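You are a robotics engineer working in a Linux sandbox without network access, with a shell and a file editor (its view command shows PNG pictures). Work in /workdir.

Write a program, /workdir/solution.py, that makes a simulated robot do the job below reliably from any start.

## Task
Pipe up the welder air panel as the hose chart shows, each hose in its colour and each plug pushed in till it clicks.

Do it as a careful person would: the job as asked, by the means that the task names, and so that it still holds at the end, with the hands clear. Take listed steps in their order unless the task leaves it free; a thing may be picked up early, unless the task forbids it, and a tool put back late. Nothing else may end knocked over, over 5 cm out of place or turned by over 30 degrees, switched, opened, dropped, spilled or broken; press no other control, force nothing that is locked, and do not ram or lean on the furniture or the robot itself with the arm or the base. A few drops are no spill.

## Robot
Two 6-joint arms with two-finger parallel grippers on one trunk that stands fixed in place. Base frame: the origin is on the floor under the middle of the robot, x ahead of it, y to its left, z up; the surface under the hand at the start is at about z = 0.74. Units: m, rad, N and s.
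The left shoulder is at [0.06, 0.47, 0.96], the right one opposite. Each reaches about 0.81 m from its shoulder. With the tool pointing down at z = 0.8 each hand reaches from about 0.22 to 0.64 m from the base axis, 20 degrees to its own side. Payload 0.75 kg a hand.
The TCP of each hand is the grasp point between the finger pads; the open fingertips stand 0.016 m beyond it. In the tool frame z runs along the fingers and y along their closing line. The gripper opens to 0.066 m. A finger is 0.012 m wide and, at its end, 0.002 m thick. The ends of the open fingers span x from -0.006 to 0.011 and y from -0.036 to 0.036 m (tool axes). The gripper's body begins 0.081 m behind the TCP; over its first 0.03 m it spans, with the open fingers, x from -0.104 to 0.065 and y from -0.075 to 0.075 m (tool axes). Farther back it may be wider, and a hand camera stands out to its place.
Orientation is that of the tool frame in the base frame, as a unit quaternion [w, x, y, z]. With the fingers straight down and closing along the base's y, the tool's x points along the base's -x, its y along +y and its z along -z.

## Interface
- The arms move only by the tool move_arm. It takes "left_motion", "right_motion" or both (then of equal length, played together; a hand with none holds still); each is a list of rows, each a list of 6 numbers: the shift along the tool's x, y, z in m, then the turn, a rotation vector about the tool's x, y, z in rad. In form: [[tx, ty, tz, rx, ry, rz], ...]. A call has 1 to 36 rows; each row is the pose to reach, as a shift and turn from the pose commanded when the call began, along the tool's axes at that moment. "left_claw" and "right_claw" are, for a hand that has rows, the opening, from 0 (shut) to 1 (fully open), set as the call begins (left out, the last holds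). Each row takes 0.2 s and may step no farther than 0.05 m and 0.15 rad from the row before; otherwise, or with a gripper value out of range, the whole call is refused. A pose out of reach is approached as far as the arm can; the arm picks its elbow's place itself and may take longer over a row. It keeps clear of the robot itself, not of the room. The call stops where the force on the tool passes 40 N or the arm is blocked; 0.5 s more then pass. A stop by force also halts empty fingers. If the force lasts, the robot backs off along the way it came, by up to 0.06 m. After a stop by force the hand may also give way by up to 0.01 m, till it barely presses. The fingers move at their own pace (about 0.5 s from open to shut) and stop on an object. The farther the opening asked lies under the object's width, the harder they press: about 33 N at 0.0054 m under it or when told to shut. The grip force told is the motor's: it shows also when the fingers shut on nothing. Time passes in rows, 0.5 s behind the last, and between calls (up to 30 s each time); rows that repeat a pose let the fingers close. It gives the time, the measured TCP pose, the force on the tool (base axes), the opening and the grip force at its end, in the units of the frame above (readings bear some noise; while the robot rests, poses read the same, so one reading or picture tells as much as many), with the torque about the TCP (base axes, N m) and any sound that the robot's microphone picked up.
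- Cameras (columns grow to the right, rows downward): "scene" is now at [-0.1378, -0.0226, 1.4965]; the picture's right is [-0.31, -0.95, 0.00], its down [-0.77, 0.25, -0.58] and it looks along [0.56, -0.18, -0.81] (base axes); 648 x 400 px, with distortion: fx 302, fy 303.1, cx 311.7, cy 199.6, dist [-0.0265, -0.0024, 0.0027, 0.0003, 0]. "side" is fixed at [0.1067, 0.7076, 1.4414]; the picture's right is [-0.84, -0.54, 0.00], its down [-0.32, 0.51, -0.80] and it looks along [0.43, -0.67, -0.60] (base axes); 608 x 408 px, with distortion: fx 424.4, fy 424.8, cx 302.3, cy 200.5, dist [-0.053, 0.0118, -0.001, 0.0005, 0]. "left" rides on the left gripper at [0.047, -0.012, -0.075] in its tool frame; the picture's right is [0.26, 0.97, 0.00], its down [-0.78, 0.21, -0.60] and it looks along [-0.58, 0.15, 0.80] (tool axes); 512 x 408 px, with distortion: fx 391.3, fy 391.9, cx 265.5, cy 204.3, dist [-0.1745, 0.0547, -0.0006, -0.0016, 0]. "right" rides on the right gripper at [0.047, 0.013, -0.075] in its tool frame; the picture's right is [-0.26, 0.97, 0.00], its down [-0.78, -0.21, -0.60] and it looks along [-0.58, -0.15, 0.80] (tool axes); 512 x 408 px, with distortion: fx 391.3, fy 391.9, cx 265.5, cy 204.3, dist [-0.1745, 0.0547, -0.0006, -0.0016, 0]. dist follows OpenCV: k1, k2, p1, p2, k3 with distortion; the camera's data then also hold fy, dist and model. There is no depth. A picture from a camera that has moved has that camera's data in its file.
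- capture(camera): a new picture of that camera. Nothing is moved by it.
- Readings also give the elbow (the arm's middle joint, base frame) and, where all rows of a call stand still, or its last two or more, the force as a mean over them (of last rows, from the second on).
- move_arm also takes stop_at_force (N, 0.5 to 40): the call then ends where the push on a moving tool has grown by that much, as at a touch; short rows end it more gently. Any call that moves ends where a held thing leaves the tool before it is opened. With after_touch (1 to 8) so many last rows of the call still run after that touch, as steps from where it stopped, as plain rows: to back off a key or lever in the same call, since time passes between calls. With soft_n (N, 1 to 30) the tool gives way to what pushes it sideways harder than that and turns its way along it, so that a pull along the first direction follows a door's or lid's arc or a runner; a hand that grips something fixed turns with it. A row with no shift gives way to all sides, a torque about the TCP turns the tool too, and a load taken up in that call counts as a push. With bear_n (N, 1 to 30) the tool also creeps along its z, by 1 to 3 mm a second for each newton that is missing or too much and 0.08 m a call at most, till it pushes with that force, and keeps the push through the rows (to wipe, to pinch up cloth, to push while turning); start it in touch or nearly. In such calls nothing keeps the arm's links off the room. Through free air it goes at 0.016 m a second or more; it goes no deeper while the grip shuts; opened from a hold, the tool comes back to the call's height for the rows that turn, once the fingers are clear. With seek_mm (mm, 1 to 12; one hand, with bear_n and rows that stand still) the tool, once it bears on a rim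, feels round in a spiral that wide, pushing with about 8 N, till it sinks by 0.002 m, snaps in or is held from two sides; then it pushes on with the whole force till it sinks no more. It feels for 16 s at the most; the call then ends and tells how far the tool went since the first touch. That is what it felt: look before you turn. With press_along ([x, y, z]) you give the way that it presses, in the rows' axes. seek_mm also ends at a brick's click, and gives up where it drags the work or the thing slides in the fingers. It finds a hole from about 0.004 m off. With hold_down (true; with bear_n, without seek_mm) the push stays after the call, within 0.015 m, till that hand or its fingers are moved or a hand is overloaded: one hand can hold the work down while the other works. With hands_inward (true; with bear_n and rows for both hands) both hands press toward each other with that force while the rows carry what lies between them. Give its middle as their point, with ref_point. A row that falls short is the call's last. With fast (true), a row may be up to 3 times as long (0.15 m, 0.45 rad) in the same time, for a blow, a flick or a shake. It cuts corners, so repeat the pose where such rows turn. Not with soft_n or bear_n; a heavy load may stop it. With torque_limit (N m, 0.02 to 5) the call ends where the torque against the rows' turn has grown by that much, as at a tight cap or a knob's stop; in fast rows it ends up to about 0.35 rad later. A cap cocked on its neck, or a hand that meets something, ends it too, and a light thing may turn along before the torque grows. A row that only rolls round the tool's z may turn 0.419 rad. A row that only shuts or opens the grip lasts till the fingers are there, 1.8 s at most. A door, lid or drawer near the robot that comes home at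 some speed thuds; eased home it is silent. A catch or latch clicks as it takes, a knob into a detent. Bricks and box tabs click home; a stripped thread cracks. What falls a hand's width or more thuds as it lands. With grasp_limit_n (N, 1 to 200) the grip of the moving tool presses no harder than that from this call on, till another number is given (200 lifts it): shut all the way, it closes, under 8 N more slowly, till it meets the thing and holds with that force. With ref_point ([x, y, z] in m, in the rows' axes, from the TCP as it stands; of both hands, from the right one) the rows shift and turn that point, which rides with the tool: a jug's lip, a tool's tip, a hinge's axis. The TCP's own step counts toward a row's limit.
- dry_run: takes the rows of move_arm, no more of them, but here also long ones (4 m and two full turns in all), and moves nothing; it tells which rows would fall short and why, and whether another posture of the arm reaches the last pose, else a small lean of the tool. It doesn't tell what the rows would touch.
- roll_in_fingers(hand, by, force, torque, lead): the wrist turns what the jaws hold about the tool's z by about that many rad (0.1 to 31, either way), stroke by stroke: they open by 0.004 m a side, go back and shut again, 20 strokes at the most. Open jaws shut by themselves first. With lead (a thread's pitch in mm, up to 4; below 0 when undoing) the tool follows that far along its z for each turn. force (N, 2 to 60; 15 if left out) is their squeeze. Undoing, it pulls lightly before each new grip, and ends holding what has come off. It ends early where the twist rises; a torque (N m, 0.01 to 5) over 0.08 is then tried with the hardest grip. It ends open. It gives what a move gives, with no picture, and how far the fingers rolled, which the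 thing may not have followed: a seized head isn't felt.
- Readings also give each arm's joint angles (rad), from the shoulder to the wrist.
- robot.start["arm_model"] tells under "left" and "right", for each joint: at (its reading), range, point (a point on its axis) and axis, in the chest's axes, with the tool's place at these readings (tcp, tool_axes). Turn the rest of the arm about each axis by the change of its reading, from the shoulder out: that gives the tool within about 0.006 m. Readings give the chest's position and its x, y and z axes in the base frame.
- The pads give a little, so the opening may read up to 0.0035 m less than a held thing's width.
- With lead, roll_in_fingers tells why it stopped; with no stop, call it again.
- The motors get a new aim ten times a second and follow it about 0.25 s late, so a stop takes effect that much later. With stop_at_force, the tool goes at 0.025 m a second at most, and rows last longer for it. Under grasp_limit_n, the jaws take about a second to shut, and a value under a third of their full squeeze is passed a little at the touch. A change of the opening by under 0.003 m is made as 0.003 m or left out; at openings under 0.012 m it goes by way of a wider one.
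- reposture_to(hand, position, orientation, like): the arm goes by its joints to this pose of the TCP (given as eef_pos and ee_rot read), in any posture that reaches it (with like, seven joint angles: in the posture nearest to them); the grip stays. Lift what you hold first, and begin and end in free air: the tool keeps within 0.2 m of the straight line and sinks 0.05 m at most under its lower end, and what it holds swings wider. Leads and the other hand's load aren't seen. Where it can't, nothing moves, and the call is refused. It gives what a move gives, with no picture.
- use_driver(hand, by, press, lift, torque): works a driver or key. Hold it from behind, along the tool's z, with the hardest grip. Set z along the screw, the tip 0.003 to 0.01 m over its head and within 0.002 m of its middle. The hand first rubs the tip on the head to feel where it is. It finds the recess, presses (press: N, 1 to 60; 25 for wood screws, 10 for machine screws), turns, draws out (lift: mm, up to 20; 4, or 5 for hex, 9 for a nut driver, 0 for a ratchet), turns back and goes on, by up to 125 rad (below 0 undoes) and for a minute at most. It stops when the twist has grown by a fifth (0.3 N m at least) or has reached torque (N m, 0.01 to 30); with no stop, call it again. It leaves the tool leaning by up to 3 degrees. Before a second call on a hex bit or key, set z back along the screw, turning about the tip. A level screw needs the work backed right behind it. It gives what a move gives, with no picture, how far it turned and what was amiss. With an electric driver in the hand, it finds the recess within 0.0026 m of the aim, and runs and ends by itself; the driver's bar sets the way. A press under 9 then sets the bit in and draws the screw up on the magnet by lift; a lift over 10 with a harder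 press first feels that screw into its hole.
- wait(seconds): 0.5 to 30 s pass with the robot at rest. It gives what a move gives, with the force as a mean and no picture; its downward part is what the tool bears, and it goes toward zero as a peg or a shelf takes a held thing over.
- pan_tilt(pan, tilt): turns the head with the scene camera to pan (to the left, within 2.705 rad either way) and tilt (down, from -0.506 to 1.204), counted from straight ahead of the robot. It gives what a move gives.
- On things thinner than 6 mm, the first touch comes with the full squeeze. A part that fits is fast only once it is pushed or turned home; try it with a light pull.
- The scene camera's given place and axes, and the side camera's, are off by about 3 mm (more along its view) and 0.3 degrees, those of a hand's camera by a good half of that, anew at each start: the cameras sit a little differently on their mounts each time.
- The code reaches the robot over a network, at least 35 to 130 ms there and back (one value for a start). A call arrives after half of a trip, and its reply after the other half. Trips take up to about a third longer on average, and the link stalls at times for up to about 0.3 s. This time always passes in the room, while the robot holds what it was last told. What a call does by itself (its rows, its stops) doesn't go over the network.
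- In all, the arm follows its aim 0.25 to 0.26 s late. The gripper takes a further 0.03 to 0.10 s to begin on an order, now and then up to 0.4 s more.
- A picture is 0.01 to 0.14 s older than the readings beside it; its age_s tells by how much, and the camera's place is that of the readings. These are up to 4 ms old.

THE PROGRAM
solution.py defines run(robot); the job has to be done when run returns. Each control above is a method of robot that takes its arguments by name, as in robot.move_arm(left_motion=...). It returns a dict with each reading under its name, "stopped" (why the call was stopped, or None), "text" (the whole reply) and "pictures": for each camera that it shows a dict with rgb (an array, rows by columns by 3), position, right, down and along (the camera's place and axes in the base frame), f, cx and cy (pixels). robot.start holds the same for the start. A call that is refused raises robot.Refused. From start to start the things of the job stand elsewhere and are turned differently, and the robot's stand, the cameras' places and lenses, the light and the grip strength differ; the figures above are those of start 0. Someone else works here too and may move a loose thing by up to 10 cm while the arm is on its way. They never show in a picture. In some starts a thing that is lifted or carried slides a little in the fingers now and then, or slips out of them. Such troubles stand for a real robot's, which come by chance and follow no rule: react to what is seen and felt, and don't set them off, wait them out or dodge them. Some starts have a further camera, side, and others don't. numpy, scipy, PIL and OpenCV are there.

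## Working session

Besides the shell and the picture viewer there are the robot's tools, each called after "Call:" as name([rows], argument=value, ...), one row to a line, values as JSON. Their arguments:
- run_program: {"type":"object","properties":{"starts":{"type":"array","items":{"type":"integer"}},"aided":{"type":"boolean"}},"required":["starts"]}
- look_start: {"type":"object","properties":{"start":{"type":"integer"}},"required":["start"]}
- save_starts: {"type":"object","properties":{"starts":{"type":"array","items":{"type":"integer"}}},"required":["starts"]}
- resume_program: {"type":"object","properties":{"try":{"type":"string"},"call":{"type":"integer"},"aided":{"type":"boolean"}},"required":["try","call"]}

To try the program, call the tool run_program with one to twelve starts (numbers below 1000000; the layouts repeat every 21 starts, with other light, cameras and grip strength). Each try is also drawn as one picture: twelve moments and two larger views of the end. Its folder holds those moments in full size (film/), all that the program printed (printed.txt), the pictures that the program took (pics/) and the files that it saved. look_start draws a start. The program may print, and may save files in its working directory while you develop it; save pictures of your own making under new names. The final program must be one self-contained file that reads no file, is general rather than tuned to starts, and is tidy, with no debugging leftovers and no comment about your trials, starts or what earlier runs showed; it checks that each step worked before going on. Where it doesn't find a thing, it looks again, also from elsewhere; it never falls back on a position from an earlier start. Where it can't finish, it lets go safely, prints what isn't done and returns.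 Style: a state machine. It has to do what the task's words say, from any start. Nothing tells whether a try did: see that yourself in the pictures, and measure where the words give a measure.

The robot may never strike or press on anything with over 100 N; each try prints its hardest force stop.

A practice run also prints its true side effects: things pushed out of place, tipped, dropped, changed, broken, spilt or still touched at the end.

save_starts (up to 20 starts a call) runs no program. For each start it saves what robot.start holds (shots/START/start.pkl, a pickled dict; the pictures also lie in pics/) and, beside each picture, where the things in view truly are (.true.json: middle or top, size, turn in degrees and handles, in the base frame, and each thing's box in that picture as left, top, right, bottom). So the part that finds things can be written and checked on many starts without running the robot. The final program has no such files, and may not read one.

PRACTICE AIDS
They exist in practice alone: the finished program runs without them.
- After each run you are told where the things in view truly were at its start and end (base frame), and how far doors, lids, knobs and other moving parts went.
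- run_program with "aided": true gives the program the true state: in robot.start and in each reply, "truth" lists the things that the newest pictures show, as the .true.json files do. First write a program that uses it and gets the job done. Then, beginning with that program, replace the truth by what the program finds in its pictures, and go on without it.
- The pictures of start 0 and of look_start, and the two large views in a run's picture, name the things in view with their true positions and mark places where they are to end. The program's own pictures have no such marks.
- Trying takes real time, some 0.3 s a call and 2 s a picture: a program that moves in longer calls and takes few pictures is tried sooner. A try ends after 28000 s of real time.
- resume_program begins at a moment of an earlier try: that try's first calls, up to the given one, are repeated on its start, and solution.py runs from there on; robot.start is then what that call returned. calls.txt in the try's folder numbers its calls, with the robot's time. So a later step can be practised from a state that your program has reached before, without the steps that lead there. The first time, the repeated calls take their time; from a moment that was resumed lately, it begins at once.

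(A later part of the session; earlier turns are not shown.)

View /workdir/pics/a.png

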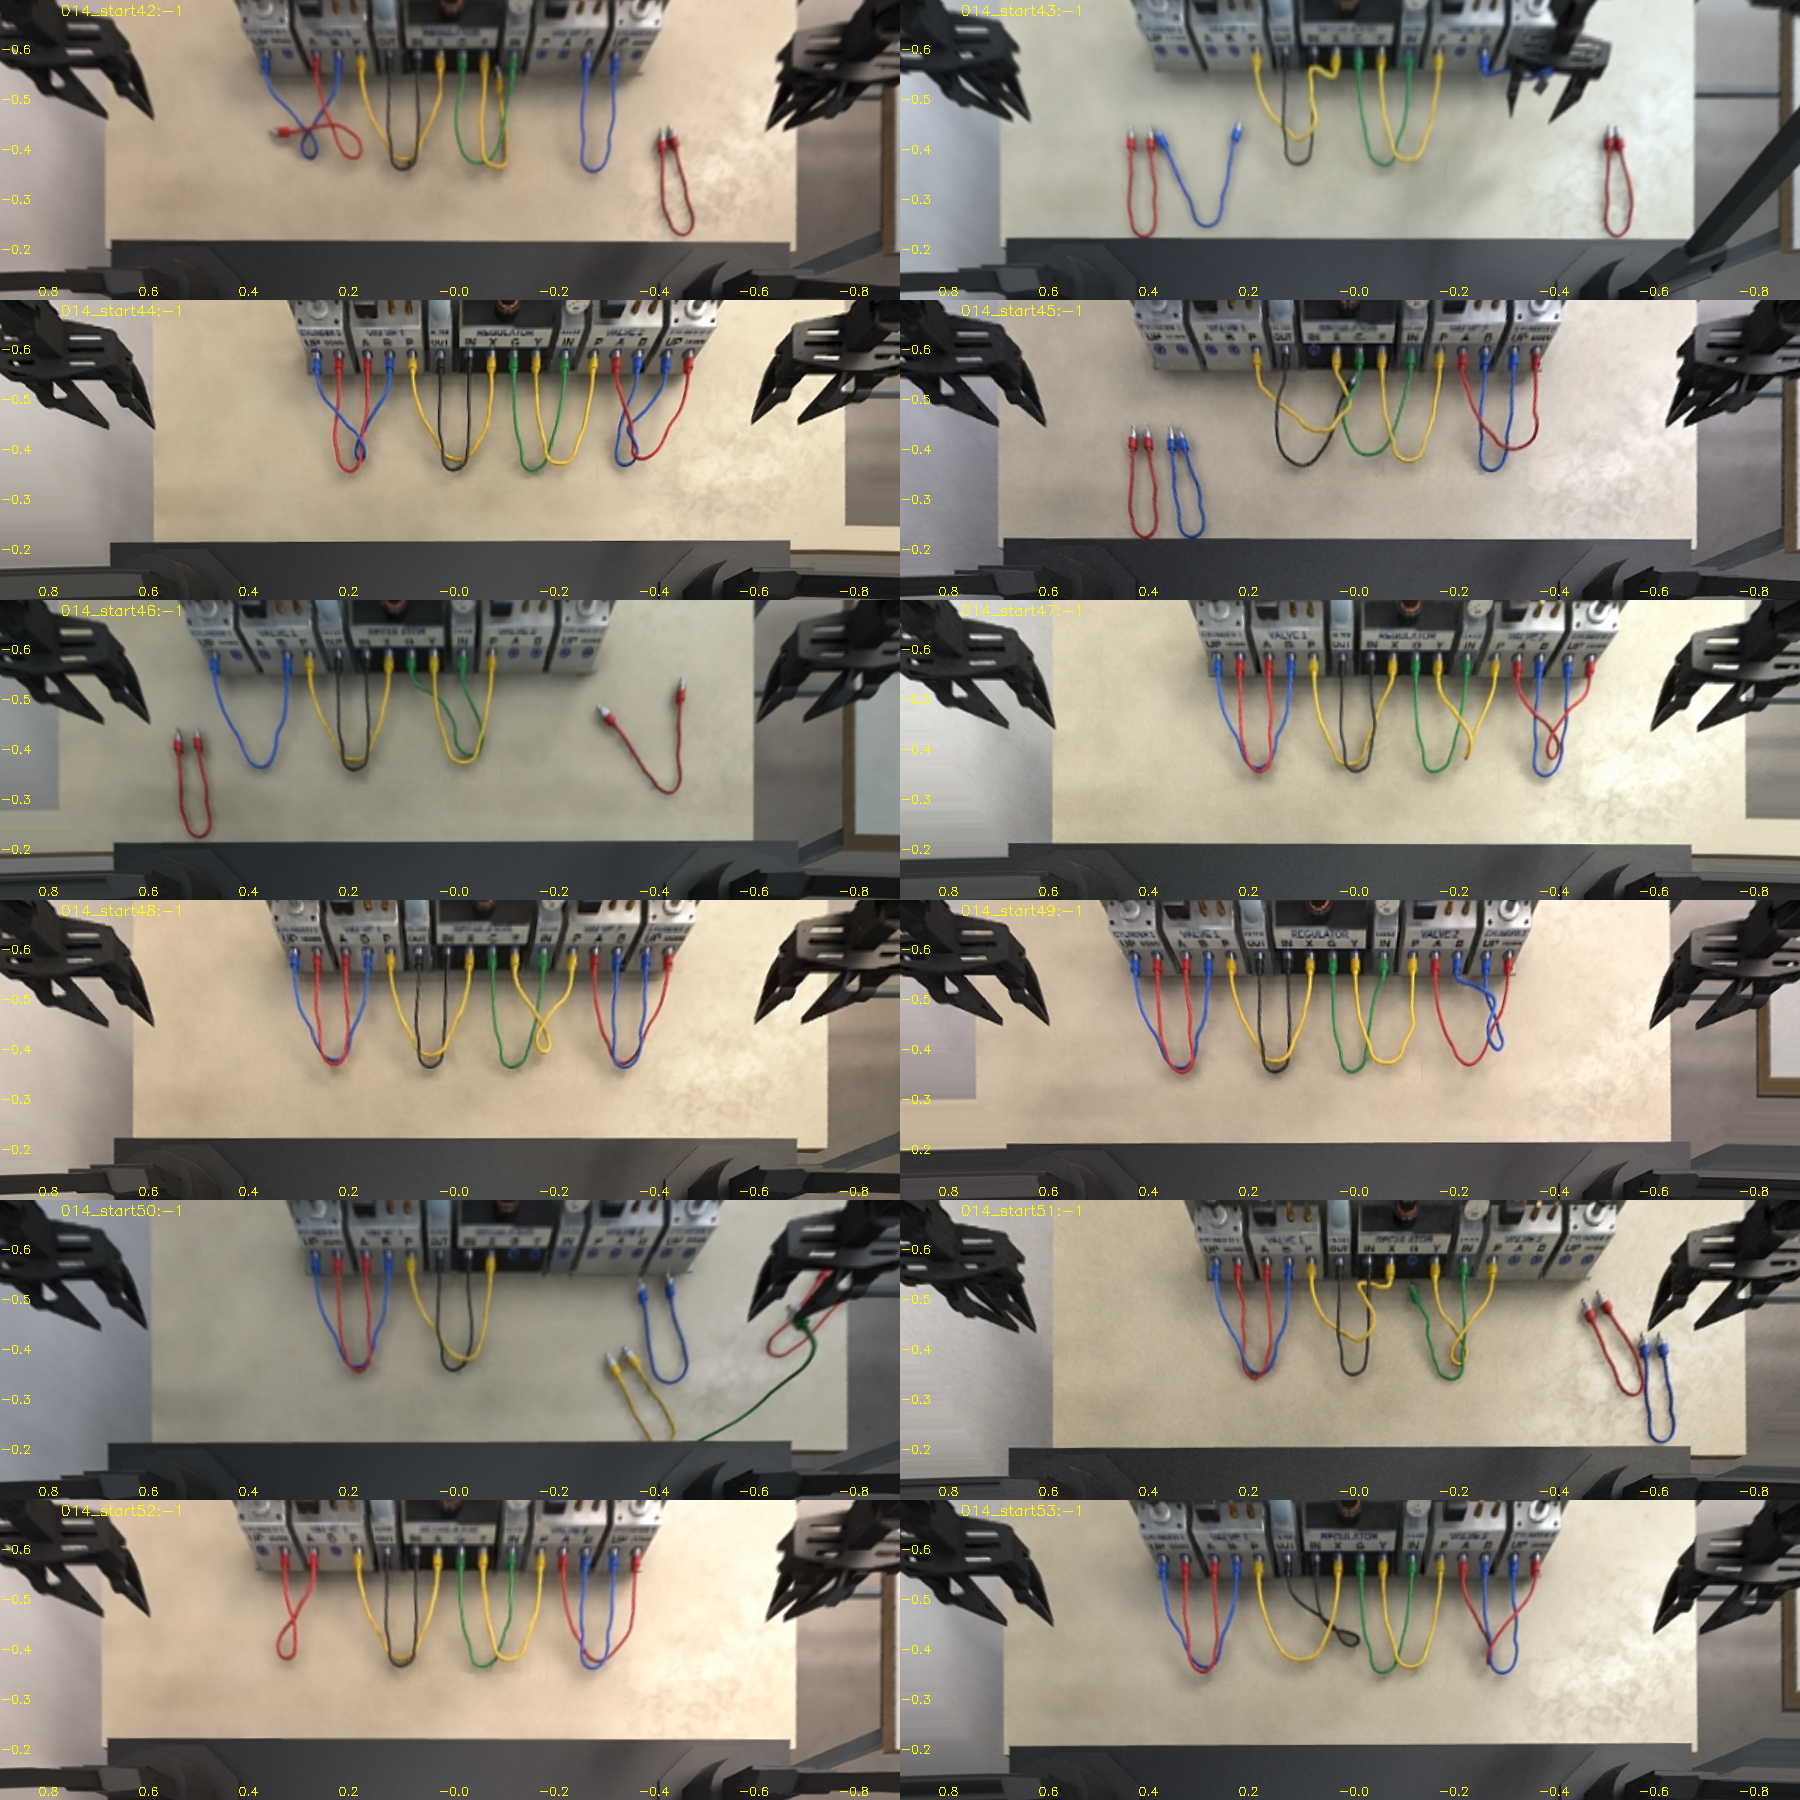

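```bash
cd /workdir/dev; for s in 44 45 46; do echo "== $s"; python tr.py 014_start$s | sed 's/\]o0/]/; s/ \[[0-9]* [a-z]* [-0-9.]* s[0-9.]*\]//g' | cut -c1-150; done
```

```text
== 44

blue3 t=41 #21 l 0.00 c1.3 at [-52 208 8]/9/1 s1.00 leash 121 >[-140 445 8] g4.6
red12 t=76 #41 r 0.00 c1.4 at [-141 -176 7]/12/1 s0.99 leash 79 >[-140 -435 8] g5.2
green8 t=109 #60 r 0.00 c0.0 at [-37 11 7]/1/1 s1.00 leash 97 >[-139 -165 8] g4.5
red2 t=145 #80 l 0.55 c0.0 at [-67 315 7]/11/1 s1.01 >[-39 345 8] g14.7 {-0.4,0.9>14.6 f24/15!}
red1 t=177 #110 l 0.65 c0.4 at [-61 368 7]/34/0 s0.99 g14.9 {-0.3,-0.1>0.2 f6/17} {-0.2,0.5>16.5 f32/14!}
yellow7 t=230 #154 r 0.55 c0.0 at [-120 139 8]/18/1 s1.01 >[-56 131 8] g14.7 {-0.5,-0.5>17.6 f41/19 STOP!}
yellow4 t=273 #188 l 0.55 r-0.12 k-0.2 o32 c3.2 at [-100 162 7]/57/1 s0.99 g15.0 {0.1,-0.1>15.3 f24/16!}
black5 t=316 #219 r 0.65 r0.12 c3.6 at [-137 -23 7]/-9/0 s0.84 >[-64 -3 8] g14.9 {0.0,0.2>14.8 f41/19 STOP STOP}
black5 t=360 #253 l 0.65 r-0.24 c0.9 at [-15 117 49]/-0/1 s0.75 g14.9 {?,?>17.8 f48/10 STOP!}
black6 t=395 #275 r 0.55 r0.06 c24.4 at [-64 3 7]/-41/0 s0.77 g14.6 <#285 stop r7>
 !t=404 #275 carry: the move was stopped
 SET_DOWN black6 t=406 #285
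black6 t=420 #293 r 0.45 r0.12 k0.2 o26 c8.1 at [-106 -23 7]/-59/-0 s0.77 g14.9 {0.1,0.2>16.2 f32/19!}
green8 t=457 #324 r 0.65 o21 c3.5 at [-135 -95 7]/6/1 s0.99 >[-32 -101 8] g14.7 {1.5,1.2>19.5 f41/17}
green8 t=495 #357 r 0.85 c36.9 at [-16 -21 50]/1/0 s0.94 g14.6 <#365   heard:!> {?,?>15.3 f27/3}
green10 t=514 #372 r 0.55 c0.1 at [-66 -133 7]/-37/-0 s0.97 g14.7 {-0.1,0.0>15.2 f24/16!}
yellow9 t=548 #401 r 0.55 r-0.06 c1.2 at [-121 -231 7]/-3/1 s0.98 >[-71 -193 8] g14.9 {0.1,-0.4>16.3 f24/16!}
yellow11 t=580 #431 r 0.55 r0.06 k0.2 o32 c5.1 at [-49 -161 7]/-34/-0 s0.95 g15.0 {-0.7,0.2>15.3 f32/16!}
blue13 t=614 #461 r 0.55 r-0.12 k-0.2 o32 c3.9 at [-97 -363 7]/-8/0 s0.96 >[-71 -385 8] g15.0 {0.1,-0.2>16.4 f24/16!}
blue14 t=650 #492 r 0.35 r0.06 o21 c11.6 at [-50 -424 7]/-42/1 s0.95 g14.9 {0.1,0.2>15.5 f32/17!}
red12 t=696 #531 r 0.55 o21 c6.6 at [-133 -484 8]/-85/-0 s0.95 >[-71 -343 8] g14.9 {0.2,0.2>15.7 f32/20!}
red15 t=732 #563 r 0.55 c2.8 at [-147 -411 8]/-79/-6 s0.96 g14.7 {-0.2,-0.8>15.0 f41/16 STOP}
red15 t=768 #595 r 0.35 c2.9 at [-12 -351 49]/-0/-1 s0.86 g14.9 {?,?>16.1 f37/11!}
blue3 t=793 #614 l 0.55 c10.6 at [-91 544 5]/33/1 s0.91 >[-71 343 8] g14.5 {-0.9,-0.2>17.4 f32/16!}
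blue0 t=831 #645 l 0.25 c4.0 at [-155 332 10]/102/-20 s0.96 g13.8
 SET_DOWN blue0 t=838 #653
blue0 t=853 #660 l 0.45 c0.8 at [-123 361 10]/82/-18 s0.95 g14.5 {1.0,-0.7>17.4 f41/16!}
 INSPECT  t=882 #687 [1 
== 45

red2 t=40 #21 l 0.00 c0.0 at [-73 369 7]/-25/0 s0.96 leash 97 >[-140 445 8] g4.4
red2 t=65 #37 l 0.00 c0.1 at [-138 390 8]/4/0 s0.99 leash 97 >[-140 445 8] g5.2
red15 t=105 #58 r 0.00 c0.0 at [-173 -1 7]/1/1 s0.99 leash 97 >[-140 -485 8] g4.4
green8 t=150 #78 l 0.25 c7.0 at [-58 110 6]/-5/2 s0.99 leash 37 >[-140 -125 8] g10.4
 !t=150 #78 grasp: the fingers closed to 10.4 mm
green8 t=175 #92 l 0.25 c6.8 at [-56 109 6]/-11/1 s0.97 leash 37 >[-140 -125 8] g10.4
 !t=175 #92 grasp: the fingers closed to 10.4 mm
green8 t=199 #106 l 0.25 k0.4 c7.6 at [-54 110 6]/-16/1 s0.97 leash 43 >[-140 -125 8] g10.4
 !t=199 #106 grasp: the fingers closed to 10.4 mm
green8 t=223 #120 l 0.25 k0.4 c7.5 at [-49 131 6]/6/1 s0.98 leash 43 >[-140 -125 8] g10.0
 !t=223 #120 grasp: the fingers closed to 10.0 mm
green8 t=248 #134 l 0.25 c4.7 at [-51 148 8]/22/1 s0.98 leash 97 >[-140 -125 8] g4.8
blue0 t=282 #153 l 0.65 r0.06 k0.2 o32 c3.4 at [-86 259 7]/-19/1 s0.96 >[-48 251 8] g14.4
 !t=290 #163 carry: the plug sits badly in the fingers
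 SET_DOWN blue0 t=293 #163
blue0 t=315 #172 l 0.65 r0.06 k0.2 o32 c3.0 at [-84 258 7]/-15/0 s0.97 >[-63 231 8] g14.8
 !t=325 #183 carry: the plug sits badly in the fingers
 SET_DOWN blue0 t=328 #183
blue0 t=343 #190 l 0.00 c0.0 at [-84 257 7]/-13/-0 s0.97 leash 103 >[-140 275 8] g5.2
yellow7 t=374 #209 l 0.65 c0.6 at [-126 124 7]/0/0 s0.99 >[-55 131 8] g14.4
 !t=383 #220 carry: the plug sits badly in the fingers
 SET_DOWN yellow7 t=386 #220
 !t=396 #227 approach: the plug is not where it was
yellow7 t=413 #233 l 0.00 c0.0 at [-114 123 7]/-12/-0 s0.97 leash 103 >[-140 165 8] g4.8
yellow7 t=438 #249 l 0.65 c0.6 at [-139 110 7]/-1/0 s0.99 >[-48 121 8] g14.4
 !t=447 #260 carry: the plug sits badly in the fingers
 SET_DOWN yellow7 t=450 #260
yellow7 t=465 #267 l 0.65 c0.6 at [-123 108 7]/-12/0 s0.97 >[-71 151 8] g14.4 {-1.0,0.1>17.3 f32/17!}
yellow4 t=501 #298 l 0.55 r0.06 c0.4 at [-117 166 7]/62/1 s0.99 g14.8 {-0.2,-0.2>15.2 f41/17!}
green10 t=563 #340 r 0.00 c0.1 at [-115 -131 7]/11/1 s1.00 leash 97 >[-140 -115 8] g4.4
black6 t=596 #358 r 0.25 c1.8 at [-41 -226 7]/-37/0 s0.66 leash 73 >[-140 45 8] g5.2
 !t=634 #384 approach: the plug is not where it was
black5 t=671 #395 l 0.00 c0.1 at [-141 74 8]/39/1 s0.74 leash 91 >[-140 235 8] g4.0
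green10 t=718 #418 r 0.65 r-0.12 c1.2 at [-23 -93 7]/13/1 s0.94 >[-40 -27 8] g14.8 {0.7,0.1>16.6 f41/14!}
green8 t=756 #449 r 0.75 r0.06 c8.8 at [-96 35 7]/72/2 s0.93 g14.8 {1.6,0.0>14.1 f32/19!}
yellow9 t=794 #479 r 0.65 c0.2 at [-137 -215 8]/-16/-0 s0.93 >[-71 -193 8] g14.4 {-0.3,-0.7>17.1 f32/17!}
yellow11 t=831 #511 r 0.65 k0.2 o32 c4.8 at [-31 -152 8]/-22/-0 s0.94 g0.0
 !t=831 #511 grasp: the fingers closed to 0.0 mm
yellow11 t=845 #520 r 0.65 r0.12 c4.4 at [-30 -152 7]/-22/0 s0.97 g0.0
 !t=845 #520 grasp: the fingers closed to 0.0 mm
yellow11 t=863 #532 r 0.25 c4.7 at [-26 -149 7]/-21/-1 s0.96 leash 79 g0.0
 !t=863 #532 grasp: the fingers closed to 0.0 mm
yellow11 t=885 #548 r 0.25 c4.5 at [-30 -164 8]/-24/0 s0.95 leash 67 g4.4
 SET_DOWN yellow11 t=893 #557
yellow11 t=908 #564 r 0.35 c2.3 at [-102 -196 7]/-55/-0 s0.99 g14.4 {0.1,-0.7>17.0 f41/17! STOP}
blue13 t=947 #597 r 0.55 r-0.06 c0.6 at [-100 -328 8]/-12/0 s0.95 >[-40 -345 8] g14.8 {-0.9,-0.4>20.3 f41/17!}
blue14 t=985 #630 r 0.65 r0.06 c1.0 at [-48 -370 7]/-32/-0 s0.94 g14.8 {0.3,-0.4>15.2 f24/14!}
black6 t=1024 #661 l 0.65 r0.06 o21 c4.5 at [-136 288 7]/4/-3 s0.67 >[-71 193 8] g14.4
 !t=1031 #669 carry: the plug sits badly in the fingers
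 SET_DOWN black6 t=1035 #669
 !t=1045 #676 approach: the plug is not where it was x2
red12 t=1087 #695 r b-1 0.75 r-0.06 o21 c9.9 at [-142 -397 8]/14/1 s0.82 >[-71 -343 8] g14.8 {0.2,0.3>16.9 f41/13}
red12 t=1126 #728 r 0.55 c0.0 at [-12 -213 49]/0/-1 s0.83 g14.8 {?,?>17.6 f37/11!}
red15 t=1150 #746 r 0.75 k-0.2 o26 c10.7 at [-27 -221 8]/21/0 s0.95 g14.0 <#752 stop r8>
 !t=1156 #746 carry: the move was stopped
 SET_DOWN red15 t=1159 #752 <#753 stop r5>
 !t=1178 #770 approach: the plug is not where it was
red15 t=1203 #781 r 0.00 c5.1 at [-21 -223 8]/19/-15 s0.79 leash 103 g3.2
 SET_DOWN red15 t=1213 #790
red15 t=1231 #797 r 0.35 r0.06 k-0.2 o32 c4.0 at [-133 -362 9]/-65/-10 s0.95 g14.4 {0.6,-0.2>16.3 f41/15!}
black5 t=1272 #830 l 0.55 r-0.06 c0.3 at [-94 263 7]/49/2 s0.80 >[-28 77 8] g14.8 {-0.2,0.6>17.2 f41/14!}
black6 t=1318 #868 l 0.50 c7.4 at [-25 -6 8]/-31/1 s0.69 leash 85 g4.4
 SET_DOWN black6 t=1325 #876
black6 t=1341 #885 l 0.75 r0.06 c24.8 at [-28 -5 7]/-28/3 s0.69 g2.8
 !t=1341 #885 grasp: the fingers closed to 2.8 mm <#890 stop r7>
 !t=1349 #885 recover: the move was stopped
black6 t=1366 #899 l 0.75 r0.12 c25.4 at [-25 -2 7]/-27/2 s0.69 g2.4
 !t=1366 #899 grasp: the fingers closed to 2.4 mm
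 !t=1375 #899 recover: the hand did not arrive <#906 stop r10>
 !t=1378 #899 find: the move was stopped
 !t=1382 #899 recover: the hand did not arrive
black6 t=1391 #914 l 0.25 c3.5 at [-29 33 7]/-23/0 s0.80 leash 61 g0.0
 !t=1391 #914 grasp: the fingers closed to 0.0 mm
black6 t=1411 #932 l 0.25 c4.3 at [-26 16 7]/-22/1 s0.78 leash 73 g0.0
 !t=1411 #932 grasp: the fingers closed to 0.0 mm
== 46

red1 t=42 #21 l 0.00 c0.0 at [-95 383 7]/2/1 s1.00 leash 97 >[-140 395 8] g5.4
red15 t=81 #41 r 0.00 c0.1 at [-118 -102 6]/3/2 s0.99 leash 103 >[-140 -445 8] g5.1
green8 t=118 #60 l 0.00 c0.2 at [-77 163 7]/-1/1 s1.00 leash 109 >[-140 -165 8] g4.5
blue0 t=151 #76 l 0.55 r0.06 c4.0 at [-113 272 7]/8/1 s0.99 >[-47 251 8] g14.7 {0.5,-0.6>17.0 f41/15}
blue0 t=190 #107 l 0.35 c3.0 at [-15 351 49]/1/-0 s0.85 g15.0 {?,?>18.2 f48/11! STOP}
blue3 t=215 #125 l 0.65 r-0.06 c2.0 at [-64 205 7]/-44/-0 s0.99 g15.0 {0.6,0.7>15.3 f24/15!}
yellow7 t=255 #155 l 0.65 r0.06 c0.6 at [-157 119 7]/-10/1 s0.96 >[-47 121 8] g14.7
 !t=264 #166 carry: the plug sits badly in the fingers
 SET_DOWN yellow7 t=267 #166
 !t=278 #174 approach: the plug is not where it was
yellow4 t=295 #180 l 0.00 c0.2 at [-143 116 7]/-16/0 s0.99 leash 109 >[-140 165 8] g5.1
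yellow7 t=323 #197 l 0.55 c0.1 at [-134 116 8]/1/1 s1.00 >[-55 131 8] g14.7 {-1.2,0.6>16.0 f32/16!}
yellow4 t=358 #228 l 0.55 c0.3 at [-101 158 8]/55/1 s0.98 g14.4 {0.6,0.6>16.7 f24/15!}
black5 t=395 #257 l 0.65 r0.12 c1.5 at [-130 -8 8]/1/1 s0.89 >[-63 -3 8] g15.0 {0.4,0.6>17.2 f32/13!}
black6 t=431 #287 l 0.35 r0.06 c2.3 at [-115 -53 8]/-62/-1 s0.81 g15.0 {-0.1,-0.4>15.8 f32/16!}
green8 t=471 #317 l 0.55 r-0.06 o21 c4.3 at [-182 -182 8]/-96/0 s0.97 >[-48 -121 8] g15.0 {-0.3,0.6>14.6 f41/19 STOP}
green8 t=510 #349 l 0.65 c0.2 at [-16 -21 51]/-1/-2 s0.88 g14.7 <#357   heard:!> {?,?>14.3 f27/3}
green10 t=554 #376 r 0.55 r-0.06 k0.2 o32 c4.9 at [-215 -203 7]/-126/-16 s0.93 g14.7 {-0.3,-0.3>17.6 f41/16!}
yellow9 t=595 #407 r 0.75 c4.5 at [-132 -230 7]/2/1 s0.92 >[-72 -193 8] g14.7 {1.9,-0.0>-1.2 f6/13} {0.6,-0.9>15.2 f24/16!}
yellow11 t=641 #447 r 0.35 c3.6 at [-142 -222 6]/-73/-0 s0.99 g14.7 {-0.3,-0.3>18.3 f41/17! STOP}
blue13 t=682 #481 r 0.55 c0.1 at [-141 -320 6]/-4/1 s0.99 >[-40 -345 8] g14.7
 !t=690 #491 carry: the plug sits badly in the fingers
 SET_DOWN blue13 t=693 #491
blue13 t=713 #504 r 0.45 r-0.06 k-0.2 o32 c4.3 at [-239 -273 6]/34/-0 s0.95 >[-28 -325 8] g15.0
 !t=722 #515 carry: the plug sits badly in the fingers
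 SET_DOWN blue13 t=726 #515 <#517   heard: thud, thud>
 !t=729 #537 find: the plug was not found x21
```

```bash
cd /workdir; wc -l src/*.py; cat src/e_job.py
```

```text
  240 src/a_base.py
   96 src/b_panel.py
  314 src/b_plug.py
   57 src/b_sheet.py
  317 src/c_arm.py
  433 src/d_plan.py
  458 src/e_job.py
 1915 total
# ---------------------------------------------------------------- the job

class State(enum.Enum):
    READ = enum.auto()
    SURVEY = enum.auto()
    CHOOSE = enum.auto()
    FIND = enum.auto()
    APPROACH = enum.auto()
    GRASP = enum.auto()
    CARRY = enum.auto()
    ALIGN = enum.auto()
    INSERT = enum.auto()
    PUSH = enum.auto()
    RELEASE = enum.auto()
    RELAY = enum.auto()
    SET_DOWN = enum.auto()
    RECOVER = enum.auto()
    INSPECT = enum.auto()
    FINISH = enum.auto()
    DONE = enum.auto()


class Job:
    """The state machine: each state is a method that gives the next state."""

    MOST_TROUBLES = 60
    # Where the tip is aimed, as (left, up) from the hole's middle, after so many misses.
    AIMS = MM * np.array([[0, 0], [0, 0], [0, 1.2], [0, -1.2]])
    # The forces of the pushes on a plug's latch: with the first hold, and with later ones.
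    PUSHES = ((24, 32, 41), (27, 37, 48))
    # Where a plug is sought, as (ahead, left) of where it was thought to be.
    SEARCH = ((0, 0), (-0.03, 0.05), (-0.03, -0.05), (-0.13, 0), (-0.11, 0.14), (-0.11, -0.14),
              (0.02, 0.16), (0.02, -0.16), (-0.06, 0.28), (-0.06, -0.28))

    def __init__(self, robot):
        self.robot = robot
        self.arms = [Arm(robot, hand) for hand in HANDS]
        self.calibration = self.arm = self.end = self.step = self.plan = self.lead = None
        self.ends, self.views, self.roll, self.misses = [], [], 0.0, 0
        self.chance = np.random.default_rng(0)

    def run(self):
        state, troubles = State.READ, 0
        while state is not State.DONE:
            try:
                state = getattr(self, state.name.lower())()
            except (Trouble, self.robot.Refused) as trouble:
                print(f"{state.name.lower()}, {self.end or 'panel'}: {trouble}")
                troubles += 1
                if state is State.FINISH:
                    state = State.DONE
                elif state is State.READ or troubles > self.MOST_TROUBLES:
                    state = State.FINISH
                else:
                    state = State.CHOOSE if state is State.RECOVER else State.RECOVER

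    # ---- what is known

    @property
    def panel(self):
        return self.calibration.panel

    @property
    def carried(self):
        return self.arm.held.moved(self.arm.tool)

    def seated_plugs(self):
        return [self.panel.seated(end.colour, end.port) for end in self.ends if end.seated]

    def obstacles(self):
        """The panel and the plugs that the hand has to keep clear of while it works on the present end."""
        rows = [panel_balls(self.panel)] + [plug_balls(plug, True) for plug in self.seated_plugs()]
        return np.vstack(rows + [plug_balls(end.plug, False) for end in self.ends
                                 if not (end.seated or end.lost or end is self.end)])

    def others(self):
        """One end of each hose but the present one."""
        return [end for end in self.ends if end.port < end.partner.port and self.end not in (end, end.partner)]

    def strands(self):
        """The hoses of other colours around the present plug, as obstacles; those in a port may run high."""
        plug, heights = self.end.plug, {}
        middle = plug.at(-0.04)[None]
        for end in self.others():
            if end.colour != plug.colour and closeness(middle, [course(end.plug, end.partner.plug)], 0.15)[0]:
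                heights[end.colour] = np.inf if end.seated or end.partner.seated else 0.018
        return balls(find_strands(self.views, self.panel, plug.seam, heights), 0.0, 0.2)

    def look(self):
        self.views = self.views[-7:] + [self.arm.look(self.seated_plugs())]
        return self.views[-1]

    def note(self, view, colours=COLOURS):
        """Matches the plugs in a picture to the ends that are not yet seated."""
        panel = self.panel
        for colour in colours:
            ends = []
            for end in (end for end in self.ends if end.colour == colour and not end.seated):
                plug = find_in_port(view, colour, panel, end.port) if end.tried else None
                if plug is None:
                    ends.append(end)
                else:
                    end.see(plug, view)
                    end.seated = end.pushes > 1 and panel.depth(plug, end.port) > SEATED_DEPTH - 1.8 * MM
            plugs = find_plugs(view, colour, panel, [end.plug for end in ends if end.fresh]) if ends else []
            if plugs:
                gains = np.array([[plug.score - 0.45 - np.sum((plug.seam - end.expected.seam) ** 2) / (0.6 if end.lost else 0.06)
                                   for end in ends] for plug in plugs]).clip(0)
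                for row, column in zip(*linear_sum_assignment(gains, maximize=True)):
                    if gains[row, column] > 0:
                        ends[column].see(plugs[row], view)

    def tip_error(self):
        """Where the held plug's tip is from its port, as (inward, left, up)."""
        panel = self.panel
        return panel.local(self.carried.at(TIP)) - panel.local(panel.ports[self.end.port])

    def glide(self, depth):
        """Where the tip should be from its port at this depth.

        It comes in on a slope, from above and from the robot's middle, so that no joint has to turn back.
        """
        slope = 0.22 * max(-depth - 3 * MM, 0)
        return np.append(depth, self.AIMS[self.misses] + [-self.arm.side * slope, slope])

    def glide_pose(self, depth):
        tool = port_pose(self.panel, self.end.port, self.arm.held, 0, self.roll)
        return shifted(tool, self.panel.frame[:3, :3] @ self.glide(depth))

    def drawn_back(self):
        """The tool's pose with the held plug just off the bench and clear of the plugs in the ports."""
        tip = self.carried.at(TIP)
        back = max(self.panel.local(tip)[0] + 0.045, 0)
        return shifted(self.arm.tool, max(REST_Z + 5 * MM - tip[2], 0) * UP - back * self.panel.inward)

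    def check_hold(self):
        """Looks at the held plug and its port, and makes sure that the plug still sits well in the fingers."""
        if abs(self.arm.gap - GRIP_GAP) > 2 * MM:
            raise Trouble("the plug has slipped from the fingers")
        self.look()
        held, leniency = self.arm.held, self.end.setbacks / PATIENCE
        along, _, rise = (held.at(GRIP_STATION) - GRIP) @ held.axes()
        pitch = np.arctan2(held.axis[2], -held.axis[0]) - self.plan.tilt
        if held.score < 0.58 - 0.2 * leniency or rise < -3 * MM * (1 + leniency) or abs(along) > 10 * MM or abs(pitch) > 0.3:
            raise Trouble("the plug sits badly in the fingers")

    # ---- moves

    def reach(self, goal, branch=1, opening=None):
        """Takes the empty hand to a pose high over the hoses."""
        if self.arm.astray:
            self.arm.jump(self.arm.joints)
        if self.arm.branch != branch:
            self.arm.jump(self.arm.solve(goal, branch))
        self.arm.travel([goal], opening=opening)

    def use(self, arm):
        """Makes this the working arm, with the other one out of its way."""
        if self.arm not in (None, arm):
            self.reach(park_pose(self.arm))
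        self.arm = arm

    def overlook(self, point, distance, arms, yaw=0.0):
        """Brings the camera of one of these arms over a point; tells whether one gets there."""
        options = [(*view_pose(arm, point, distance, yaw), arm) for arm in arms]
        cost, goal, arm = min(options, key=lambda option: option[0] + 3 * (option[2] is not self.arm))
        if cost < np.inf:
            self.use(arm)
            self.reach(goal, opening=FULL_OPENING)
        return cost < np.inf

    def creep(self, depth):
        """Takes the held plug's tip a short step along its glide, making up for most of its error."""
        error = self.tip_error()
        shift = self.panel.frame[:3, :3] @ (self.glide(depth) - error + 0.25 * (error - self.glide(error[0])))
        if self.arm.slide(shifted(self.arm.tool, shift), self.arm.lead)["stopped"]:
            raise Trouble("the plug was stopped on its way to the port")

    def press(self, origin, depth, force, pulse=False):
        """Aims the held plug this far along the port's axis from origin, and with this force beyond that."""
        arm, inward = self.arm, self.panel.inward
        arm.slide(shifted(origin, depth * inward), self.lead + arm.give(force * inward, arm.held.at(TIP)), pulse)
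        if not arm.clicked and self.tip_error()[0] > SEATED_DEPTH + 7 * MM:
            raise Trouble("the plug gives way in the fingers")

    def mouth_pose(self):
        """The tool's pose, as it is turned now, with the held plug's tip in the port's mouth."""
        return shifted(self.arm.tool, self.panel.frame[:3, :3] @ (self.glide(0) - self.tip_error()))

    def let_go(self):
        """Opens the fingers, and draws the hand out along them and up. A plug that has clicked is seated."""
        arm, end = self.arm, self.end
        arm.grip(max(GRIP_OPENING - 3 * MM, arm.gap + 4 * MM))
        if arm.clicked and arm.held is not None:
            end.seated, end.plug = True, self.panel.seated(end.colour, end.port)
        arm.held = None
        if arm.astray:
            arm.jump(arm.joints)
        clear = backed(arm.tool, np.clip((CARRY_Z - arm.tool[2, 3]) / -arm.tool[2, 2], 0.01, 0.08))
        arm.travel([clear, raised(arm, clear, max(0.88, clear[2, 3]), arm.branch)], step=0.022)

    # ---- states

    def read(self):
        """Finds the panel and reads the chart with the head's camera."""
        for arm in self.arms:
            arm.jump(arm.solve(park_pose(arm), 1))
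        for pan, tilt in ((0.0, 0.78), (-0.1, 0.68), (0.1, 0.6), (0.0, 0.86)):
            self.robot.pan_tilt(pan=pan, tilt=tilt)
            view = View(self.robot.capture(camera="scene")["pictures"]["scene"])
            panel = find_panel(view)
            chart = None if panel is None else read_chart(view, Panel(*panel))
            if chart:
                break
        else:
            raise Trouble("the panel or its chart was not found")
        self.calibration = Calibration(panel)
        for arm in self.arms:
            arm.calibration = self.calibration
        for colour, ports in chart:
            first, second = (End(colour, port, self.panel) for port in ports)
            first.partner, second.partner = second, first
            self.ends += [first, second]
        return State.SURVEY

    def survey(self):
        """Looks over the hoses and the ports with both hands."""
        for arm, sideways in itertools.product(self.arms[::-1], (0.36, 0.2, 0.05)):
            if self.overlook(place(self.panel.frame, (-0.12, arm.side * sideways, -PORT_HEIGHT)), 0.3, [arm]):
                self.note(self.look())
        return State.CHOOSE

    def choose(self):
        """Picks the next end: that of a hose that is begun, else the first of the best plan."""
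        ends = [end for end in self.ends if end.waiting]
        begun = [end for end in ends if not end.partner.waiting or self.panel.depth(end.plug, end.port) > 0]
        self.end = self.step = None
        if not ends:
            return State.INSPECT
        if begun:
            self.end = min(begun, key=lambda end: not end.tried)
        else:
            self.step = Planner(self.ends, self.panel, self.arms).next_step()
            self.end = end = self.step.end
            if self.step.port == end.partner.port:
                end.port, end.partner.port = end.partner.port, end.port
        return State.APPROACH if self.end.fresh and self.end.looks else State.FIND

    def find(self):
        """Looks for the plug where it is thought to be, then farther and farther around, until it is seen well."""
        end, spot = self.end, self.end.expected.at(-0.04)
        end.fresh = False
        for count, shift in enumerate(self.SEARCH):
            yaw = (0, 0.5, -0.5)[end.looks % 3] + self.chance.uniform(-0.2, 0.2) * bool(end.snags)
            point = spot + np.append(shift, 0)
            point[0] = np.clip(point[0], 0.33, self.panel.middle[0] - 0.03)
            end.lost, end.looks = end.lost or count > 2, end.looks + 1
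            if self.overlook(point, 0.27, self.arms, yaw):
                self.note(self.look())
            if end.seated or end.fresh and end.plug.score > 0.68 - 0.08 * count:
                return State.CHOOSE
        raise Trouble("the plug was not found")

    def approach(self):
        """Plans the grasp, brings the hand close and measures the plug from there.

        The hose is taken instead to lay it elsewhere: by plan, or because its second plug is hard to take.
        """
        end, obstacles = self.end, np.vstack([self.obstacles(), self.strands()])
        relaying, grasps = self.step is not None and self.step.port is None, []
        if not relaying:
            grasps += plan_grasps(self.arms, end.plug, self.panel, end.port, obstacles)
        if relaying or end.partner.seated and self.panel.depth(end.plug, end.port) < 0:
            strand, length = trace_hose(end.view, end.plug, 0.1), RELAY_LEASH if relaying else 0.03
            grasps += plan_leashes([self.step.arm] if relaying else self.arms, end.plug, strand, length, obstacles)
        reluctance = -4 if end.snags > 1 else 12 + 4 * end.relays
        costs = [grasp.cost + (grasp.arm is not self.arm) + reluctance * (grasp.leash > 0) for grasp in grasps]
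        plan = grasps[np.argmin(costs + min(end.snags, 4) * self.chance.random(len(grasps)))]
        if end.looks < 2 and (plan.cost > 9 or plan.leash and not relaying):
            return State.FIND
        if plan.cost == np.inf or self.step is not None and plan.cost > 15 + 3 * end.setbacks:
            raise Trouble("there is no room for the fingers")

        self.use(plan.arm)
        arm, near = plan.arm, backed(plan.pose(), 0.04)
        high = raised(arm, backed(near, 0.03), near[2, 3] + 0.075, plan.branch)
        if arm.astray or arm.branch != plan.branch or np.linalg.norm((arm.tool - near)[:2, 3]) > 0.15:
            self.reach(raised(arm, high, high[2, 3] + 0.03, plan.branch), plan.branch)
        arm.travel([high, backed(near, 0.02), near], opening=plan.opening + 12 * MM)
        before = end.plug
        self.note(self.look(), [end.colour])
        if end.seated:
            return State.RELEASE
        if np.linalg.norm(end.plug.seam - before.seam) > 8 * MM or end.plug.axis @ before.axis < 0.97:
            raise Trouble("the plug is not where it was")
        self.plan = plan if plan.leash else plan._replace(target=end.plug)
        return State.GRASP

    def grasp(self):
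        """Goes down along the fingers and closes them on the plug's sleeve, or on its hose."""
        arm, plan, goal = self.arm, self.plan, self.plan.pose()
        self.views, arm.clicked = [], False
        for end in self.ends:
            end.fresh, end.looks = False, 0
        arm.travel([backed(goal, 0.025), backed(goal, 0.015)], step=0.016, opening=plan.opening)
        arm.feel([backed(goal, back * MM) for back in (8, 4, 1.5, -0.5) + (-2.5, -4) * plan.on_bench])
        arm.grip(0)
        if not (MM < arm.gap < 7.5 * MM if plan.leash else abs(arm.gap - GRIP_GAP) < 0.8 * MM):
            raise Trouble(f"the fingers closed to {arm.gap / MM:.1f} mm")
        held = plan.target.moved(np.linalg.inv(goal if plan.on_bench else arm.tool))
        axis = unit(held.axis * [1, 0, 1])
        arm.held = Plug(held.colour, held.at(GRIP_STATION) * [1, 0, 1] + (plan.leash - GRIP_STATION) * axis, axis)
        self.roll, self.misses = plan.roll, 0
        if plan.leash:
            return State.SET_DOWN if self.step is None else State.RELAY
        depth = self.panel.depth(plan.target, self.end.port)
        if depth > 6 * MM and self.end.setbacks % 2:
            arm.move([shifted(arm.tool, 1.5 * MM * self.panel.inward)])
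            return State.INSERT
        return State.ALIGN if depth > 0 else State.CARRY

    def carry(self):
        """Draws the plug clear, lifts it over the hoses and brings it in front of its port."""
        arm, end, panel = self.arm, self.end, self.panel
        cost, self.roll = plan_insertion(arm, arm.branch, arm.held, panel, end.port, self.obstacles())
        if cost > 12 + 3 * end.setbacks:
            return State.SET_DOWN
        clear, ready = self.drawn_back(), self.glide_pose(-0.028)
        over = shifted(ready, (CARRY_Z - panel.middle[2]) * UP - 0.012 * panel.inward)
        if self.step is not None:
            end.partner.plug = self.step.landing
        arm.travel([clear, shifted(clear, (CARRY_Z - place(clear, arm.held.seam)[2]) * UP), over, ready], step=0.024)
        self.check_hold()
        return State.ALIGN

    def align(self):
        """Runs the plug's tip up to the hole, steered by a picture that shows both."""
        self.arm.travel([self.glide_pose(-0.032), self.glide_pose(-0.018)], step=0.012)
        for depth in (-13, -9):
            self.creep(depth * MM)
        self.check_hold()
        for depth in (-6, -3.5, -1):
            self.creep(depth * MM)
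        return State.INSERT

    def insert(self):
        """Feels the tip into the hole, in short steps and with little force."""
        self.end.tried, self.lead = True, self.arm.lead
        origin, depth, force = self.mouth_pose(), self.tip_error()[0], 0
        while depth < 6.5 * MM and force <= (6 if depth < 3 * MM else 12):
            self.press(origin, depth + 3 * MM, force)
            before, depth = depth, self.tip_error()[0]
            force += 3 * (depth - before < 2 * MM)
        if depth > 4.5 * MM:
            return State.RELEASE if self.arm.clicked else State.PUSH
        if self.misses + 1 == len(self.AIMS):
            raise Trouble("the plug did not find its hole")
        self.misses += 1
        self.arm.move([self.arm.tool])
        return State.ALIGN

    def push(self):
        """Pushes the plug home, harder each time, until it clicks; one that gives no click is taken anew."""
        arm, end, origin = self.arm, self.end, self.mouth_pose()
        for force in self.PUSHES[end.pushes > 0]:
            self.press(origin, SEATED_DEPTH - 2 * MM, force, pulse=True)
            if arm.clicked:
                return State.RELEASE
        end.plug, end.pushes = self.panel.seated(end.colour, end.port), end.pushes + 1
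        end.set_back()
        return State.RELEASE

    def release(self):
        """Stops pushing and lets go."""
        self.arm.move([self.arm.tool])
        self.let_go()
        return State.CHOOSE

    def relay(self):
        """Lifts the hose clear of the bench and lays it down in its new lane."""
        arm, end, step = self.arm, self.end, self.step
        path = relay_path(arm, arm.held, self.panel, step.goal, step.landing)
        end.relays = end.partner.relays = end.relays + 1
        end.snags = end.partner.snags = 0
        arm.travel(path[:3], step=0.025)
        end.plug, end.partner.plug = step.goal, step.landing
        arm.move(path[3:], step=0.02)
        self.let_go()
        self.step = None
        return State.FIND

    def set_down(self):
        """Lays the held plug on the bench: on a free place if its hose is begun, else where it came from."""
        arm, end, panel, leash = self.arm, self.end, self.panel, self.plan.leash
        end.set_back()
        end.plug = self.plan.target
        if end.partner.seated or not self.plan.on_bench:
            courses = [course(other.plug, other.partner.plug) for other in self.others()]
            end.plug = plan_rest(arm, end, panel, self.arms, courses, self.obstacles(), self.chance)
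        clear = self.drawn_back()
        if leash:
            end.relays, end.snags = end.relays + 1, 0
            back = np.clip(arm.tool[0, 3] - 0.28, 0, leash + 0.03)
            clear = shifted(arm.tool, back * (0.4 * UP - self.plan.target.axis))
        goal = holding(arm.held, end.plug, 3 * MM)
        overhead = [shifted(tool, max(CARRY_Z + leash / 3 - tool[2, 3], 0) * UP) for tool in (clear, goal)]
        arm.move([clear, *overhead, goal], step=0.02)
        self.let_go()
        return State.CHOOSE

    def recover(self):
        """After a setback: lays down what is still held, unless it sticks in its port, and clears the hand."""
        arm, end = self.arm, self.end
        if arm.held is not None and not arm.clicked:
            end.plug = self.carried
            if arm.gap > 2 * MM and not 4.5 * MM < self.panel.depth(end.plug, end.port) < SEATED_DEPTH + 8 * MM:
                with contextlib.suppress(Trouble, self.robot.Refused):
                    return self.set_down()
        if end is not None:
            end.set_back()
            end.fresh = False
        if arm.held is not None or arm.tool[2, 3] < 0.86:
            self.let_go()
        return State.CHOOSE

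    def inspect(self):
        """Looks along the ports; where one is empty or its plug is not home, that end is taken up again."""
        for ports in np.split(np.arange(len(self.panel.ports)), 4)[::self.arm.side]:
            doubts = [end for end in self.ends if end.seated and end.port in ports]
            for yaw in (0, 0.3, -0.3):
                if doubts and self.overlook(np.mean([end.plug.seam for end in doubts], axis=0), 0.22, self.arms, yaw):
                    view = self.look()
                    view.open = view.bare
                    plugs = [find_in_port(view, end.colour, self.panel, end.port) for end in doubts]
                    doubts = [end for end, plug in zip(doubts, plugs)
                              if plug is None or self.panel.depth(plug, end.port) < SEATED_DEPTH - 2.6 * MM]
            for end in doubts:
                end.seated = end.fresh = False
                end.set_back()
        self.views = []
        return State.CHOOSE if any(end.waiting for end in self.ends) else State.FINISH

    def finish(self):
        """Tells what is left undone, and parks the hand."""
        for end in self.ends:
            if not end.seated:
                print(f"Not done: the {end} is not plugged in.")
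        if not self.ends:
            print("Not done: no hose is plugged in.")
        if self.arm is not None:
            if self.arm.tool[2, 3] < 0.86 or self.arm.held is not None:
                self.let_go()
            self.reach(park_pose(self.arm), opening=FULL_OPENING)
        return State.DONE


def run(robot):
    Job(robot).run()
```

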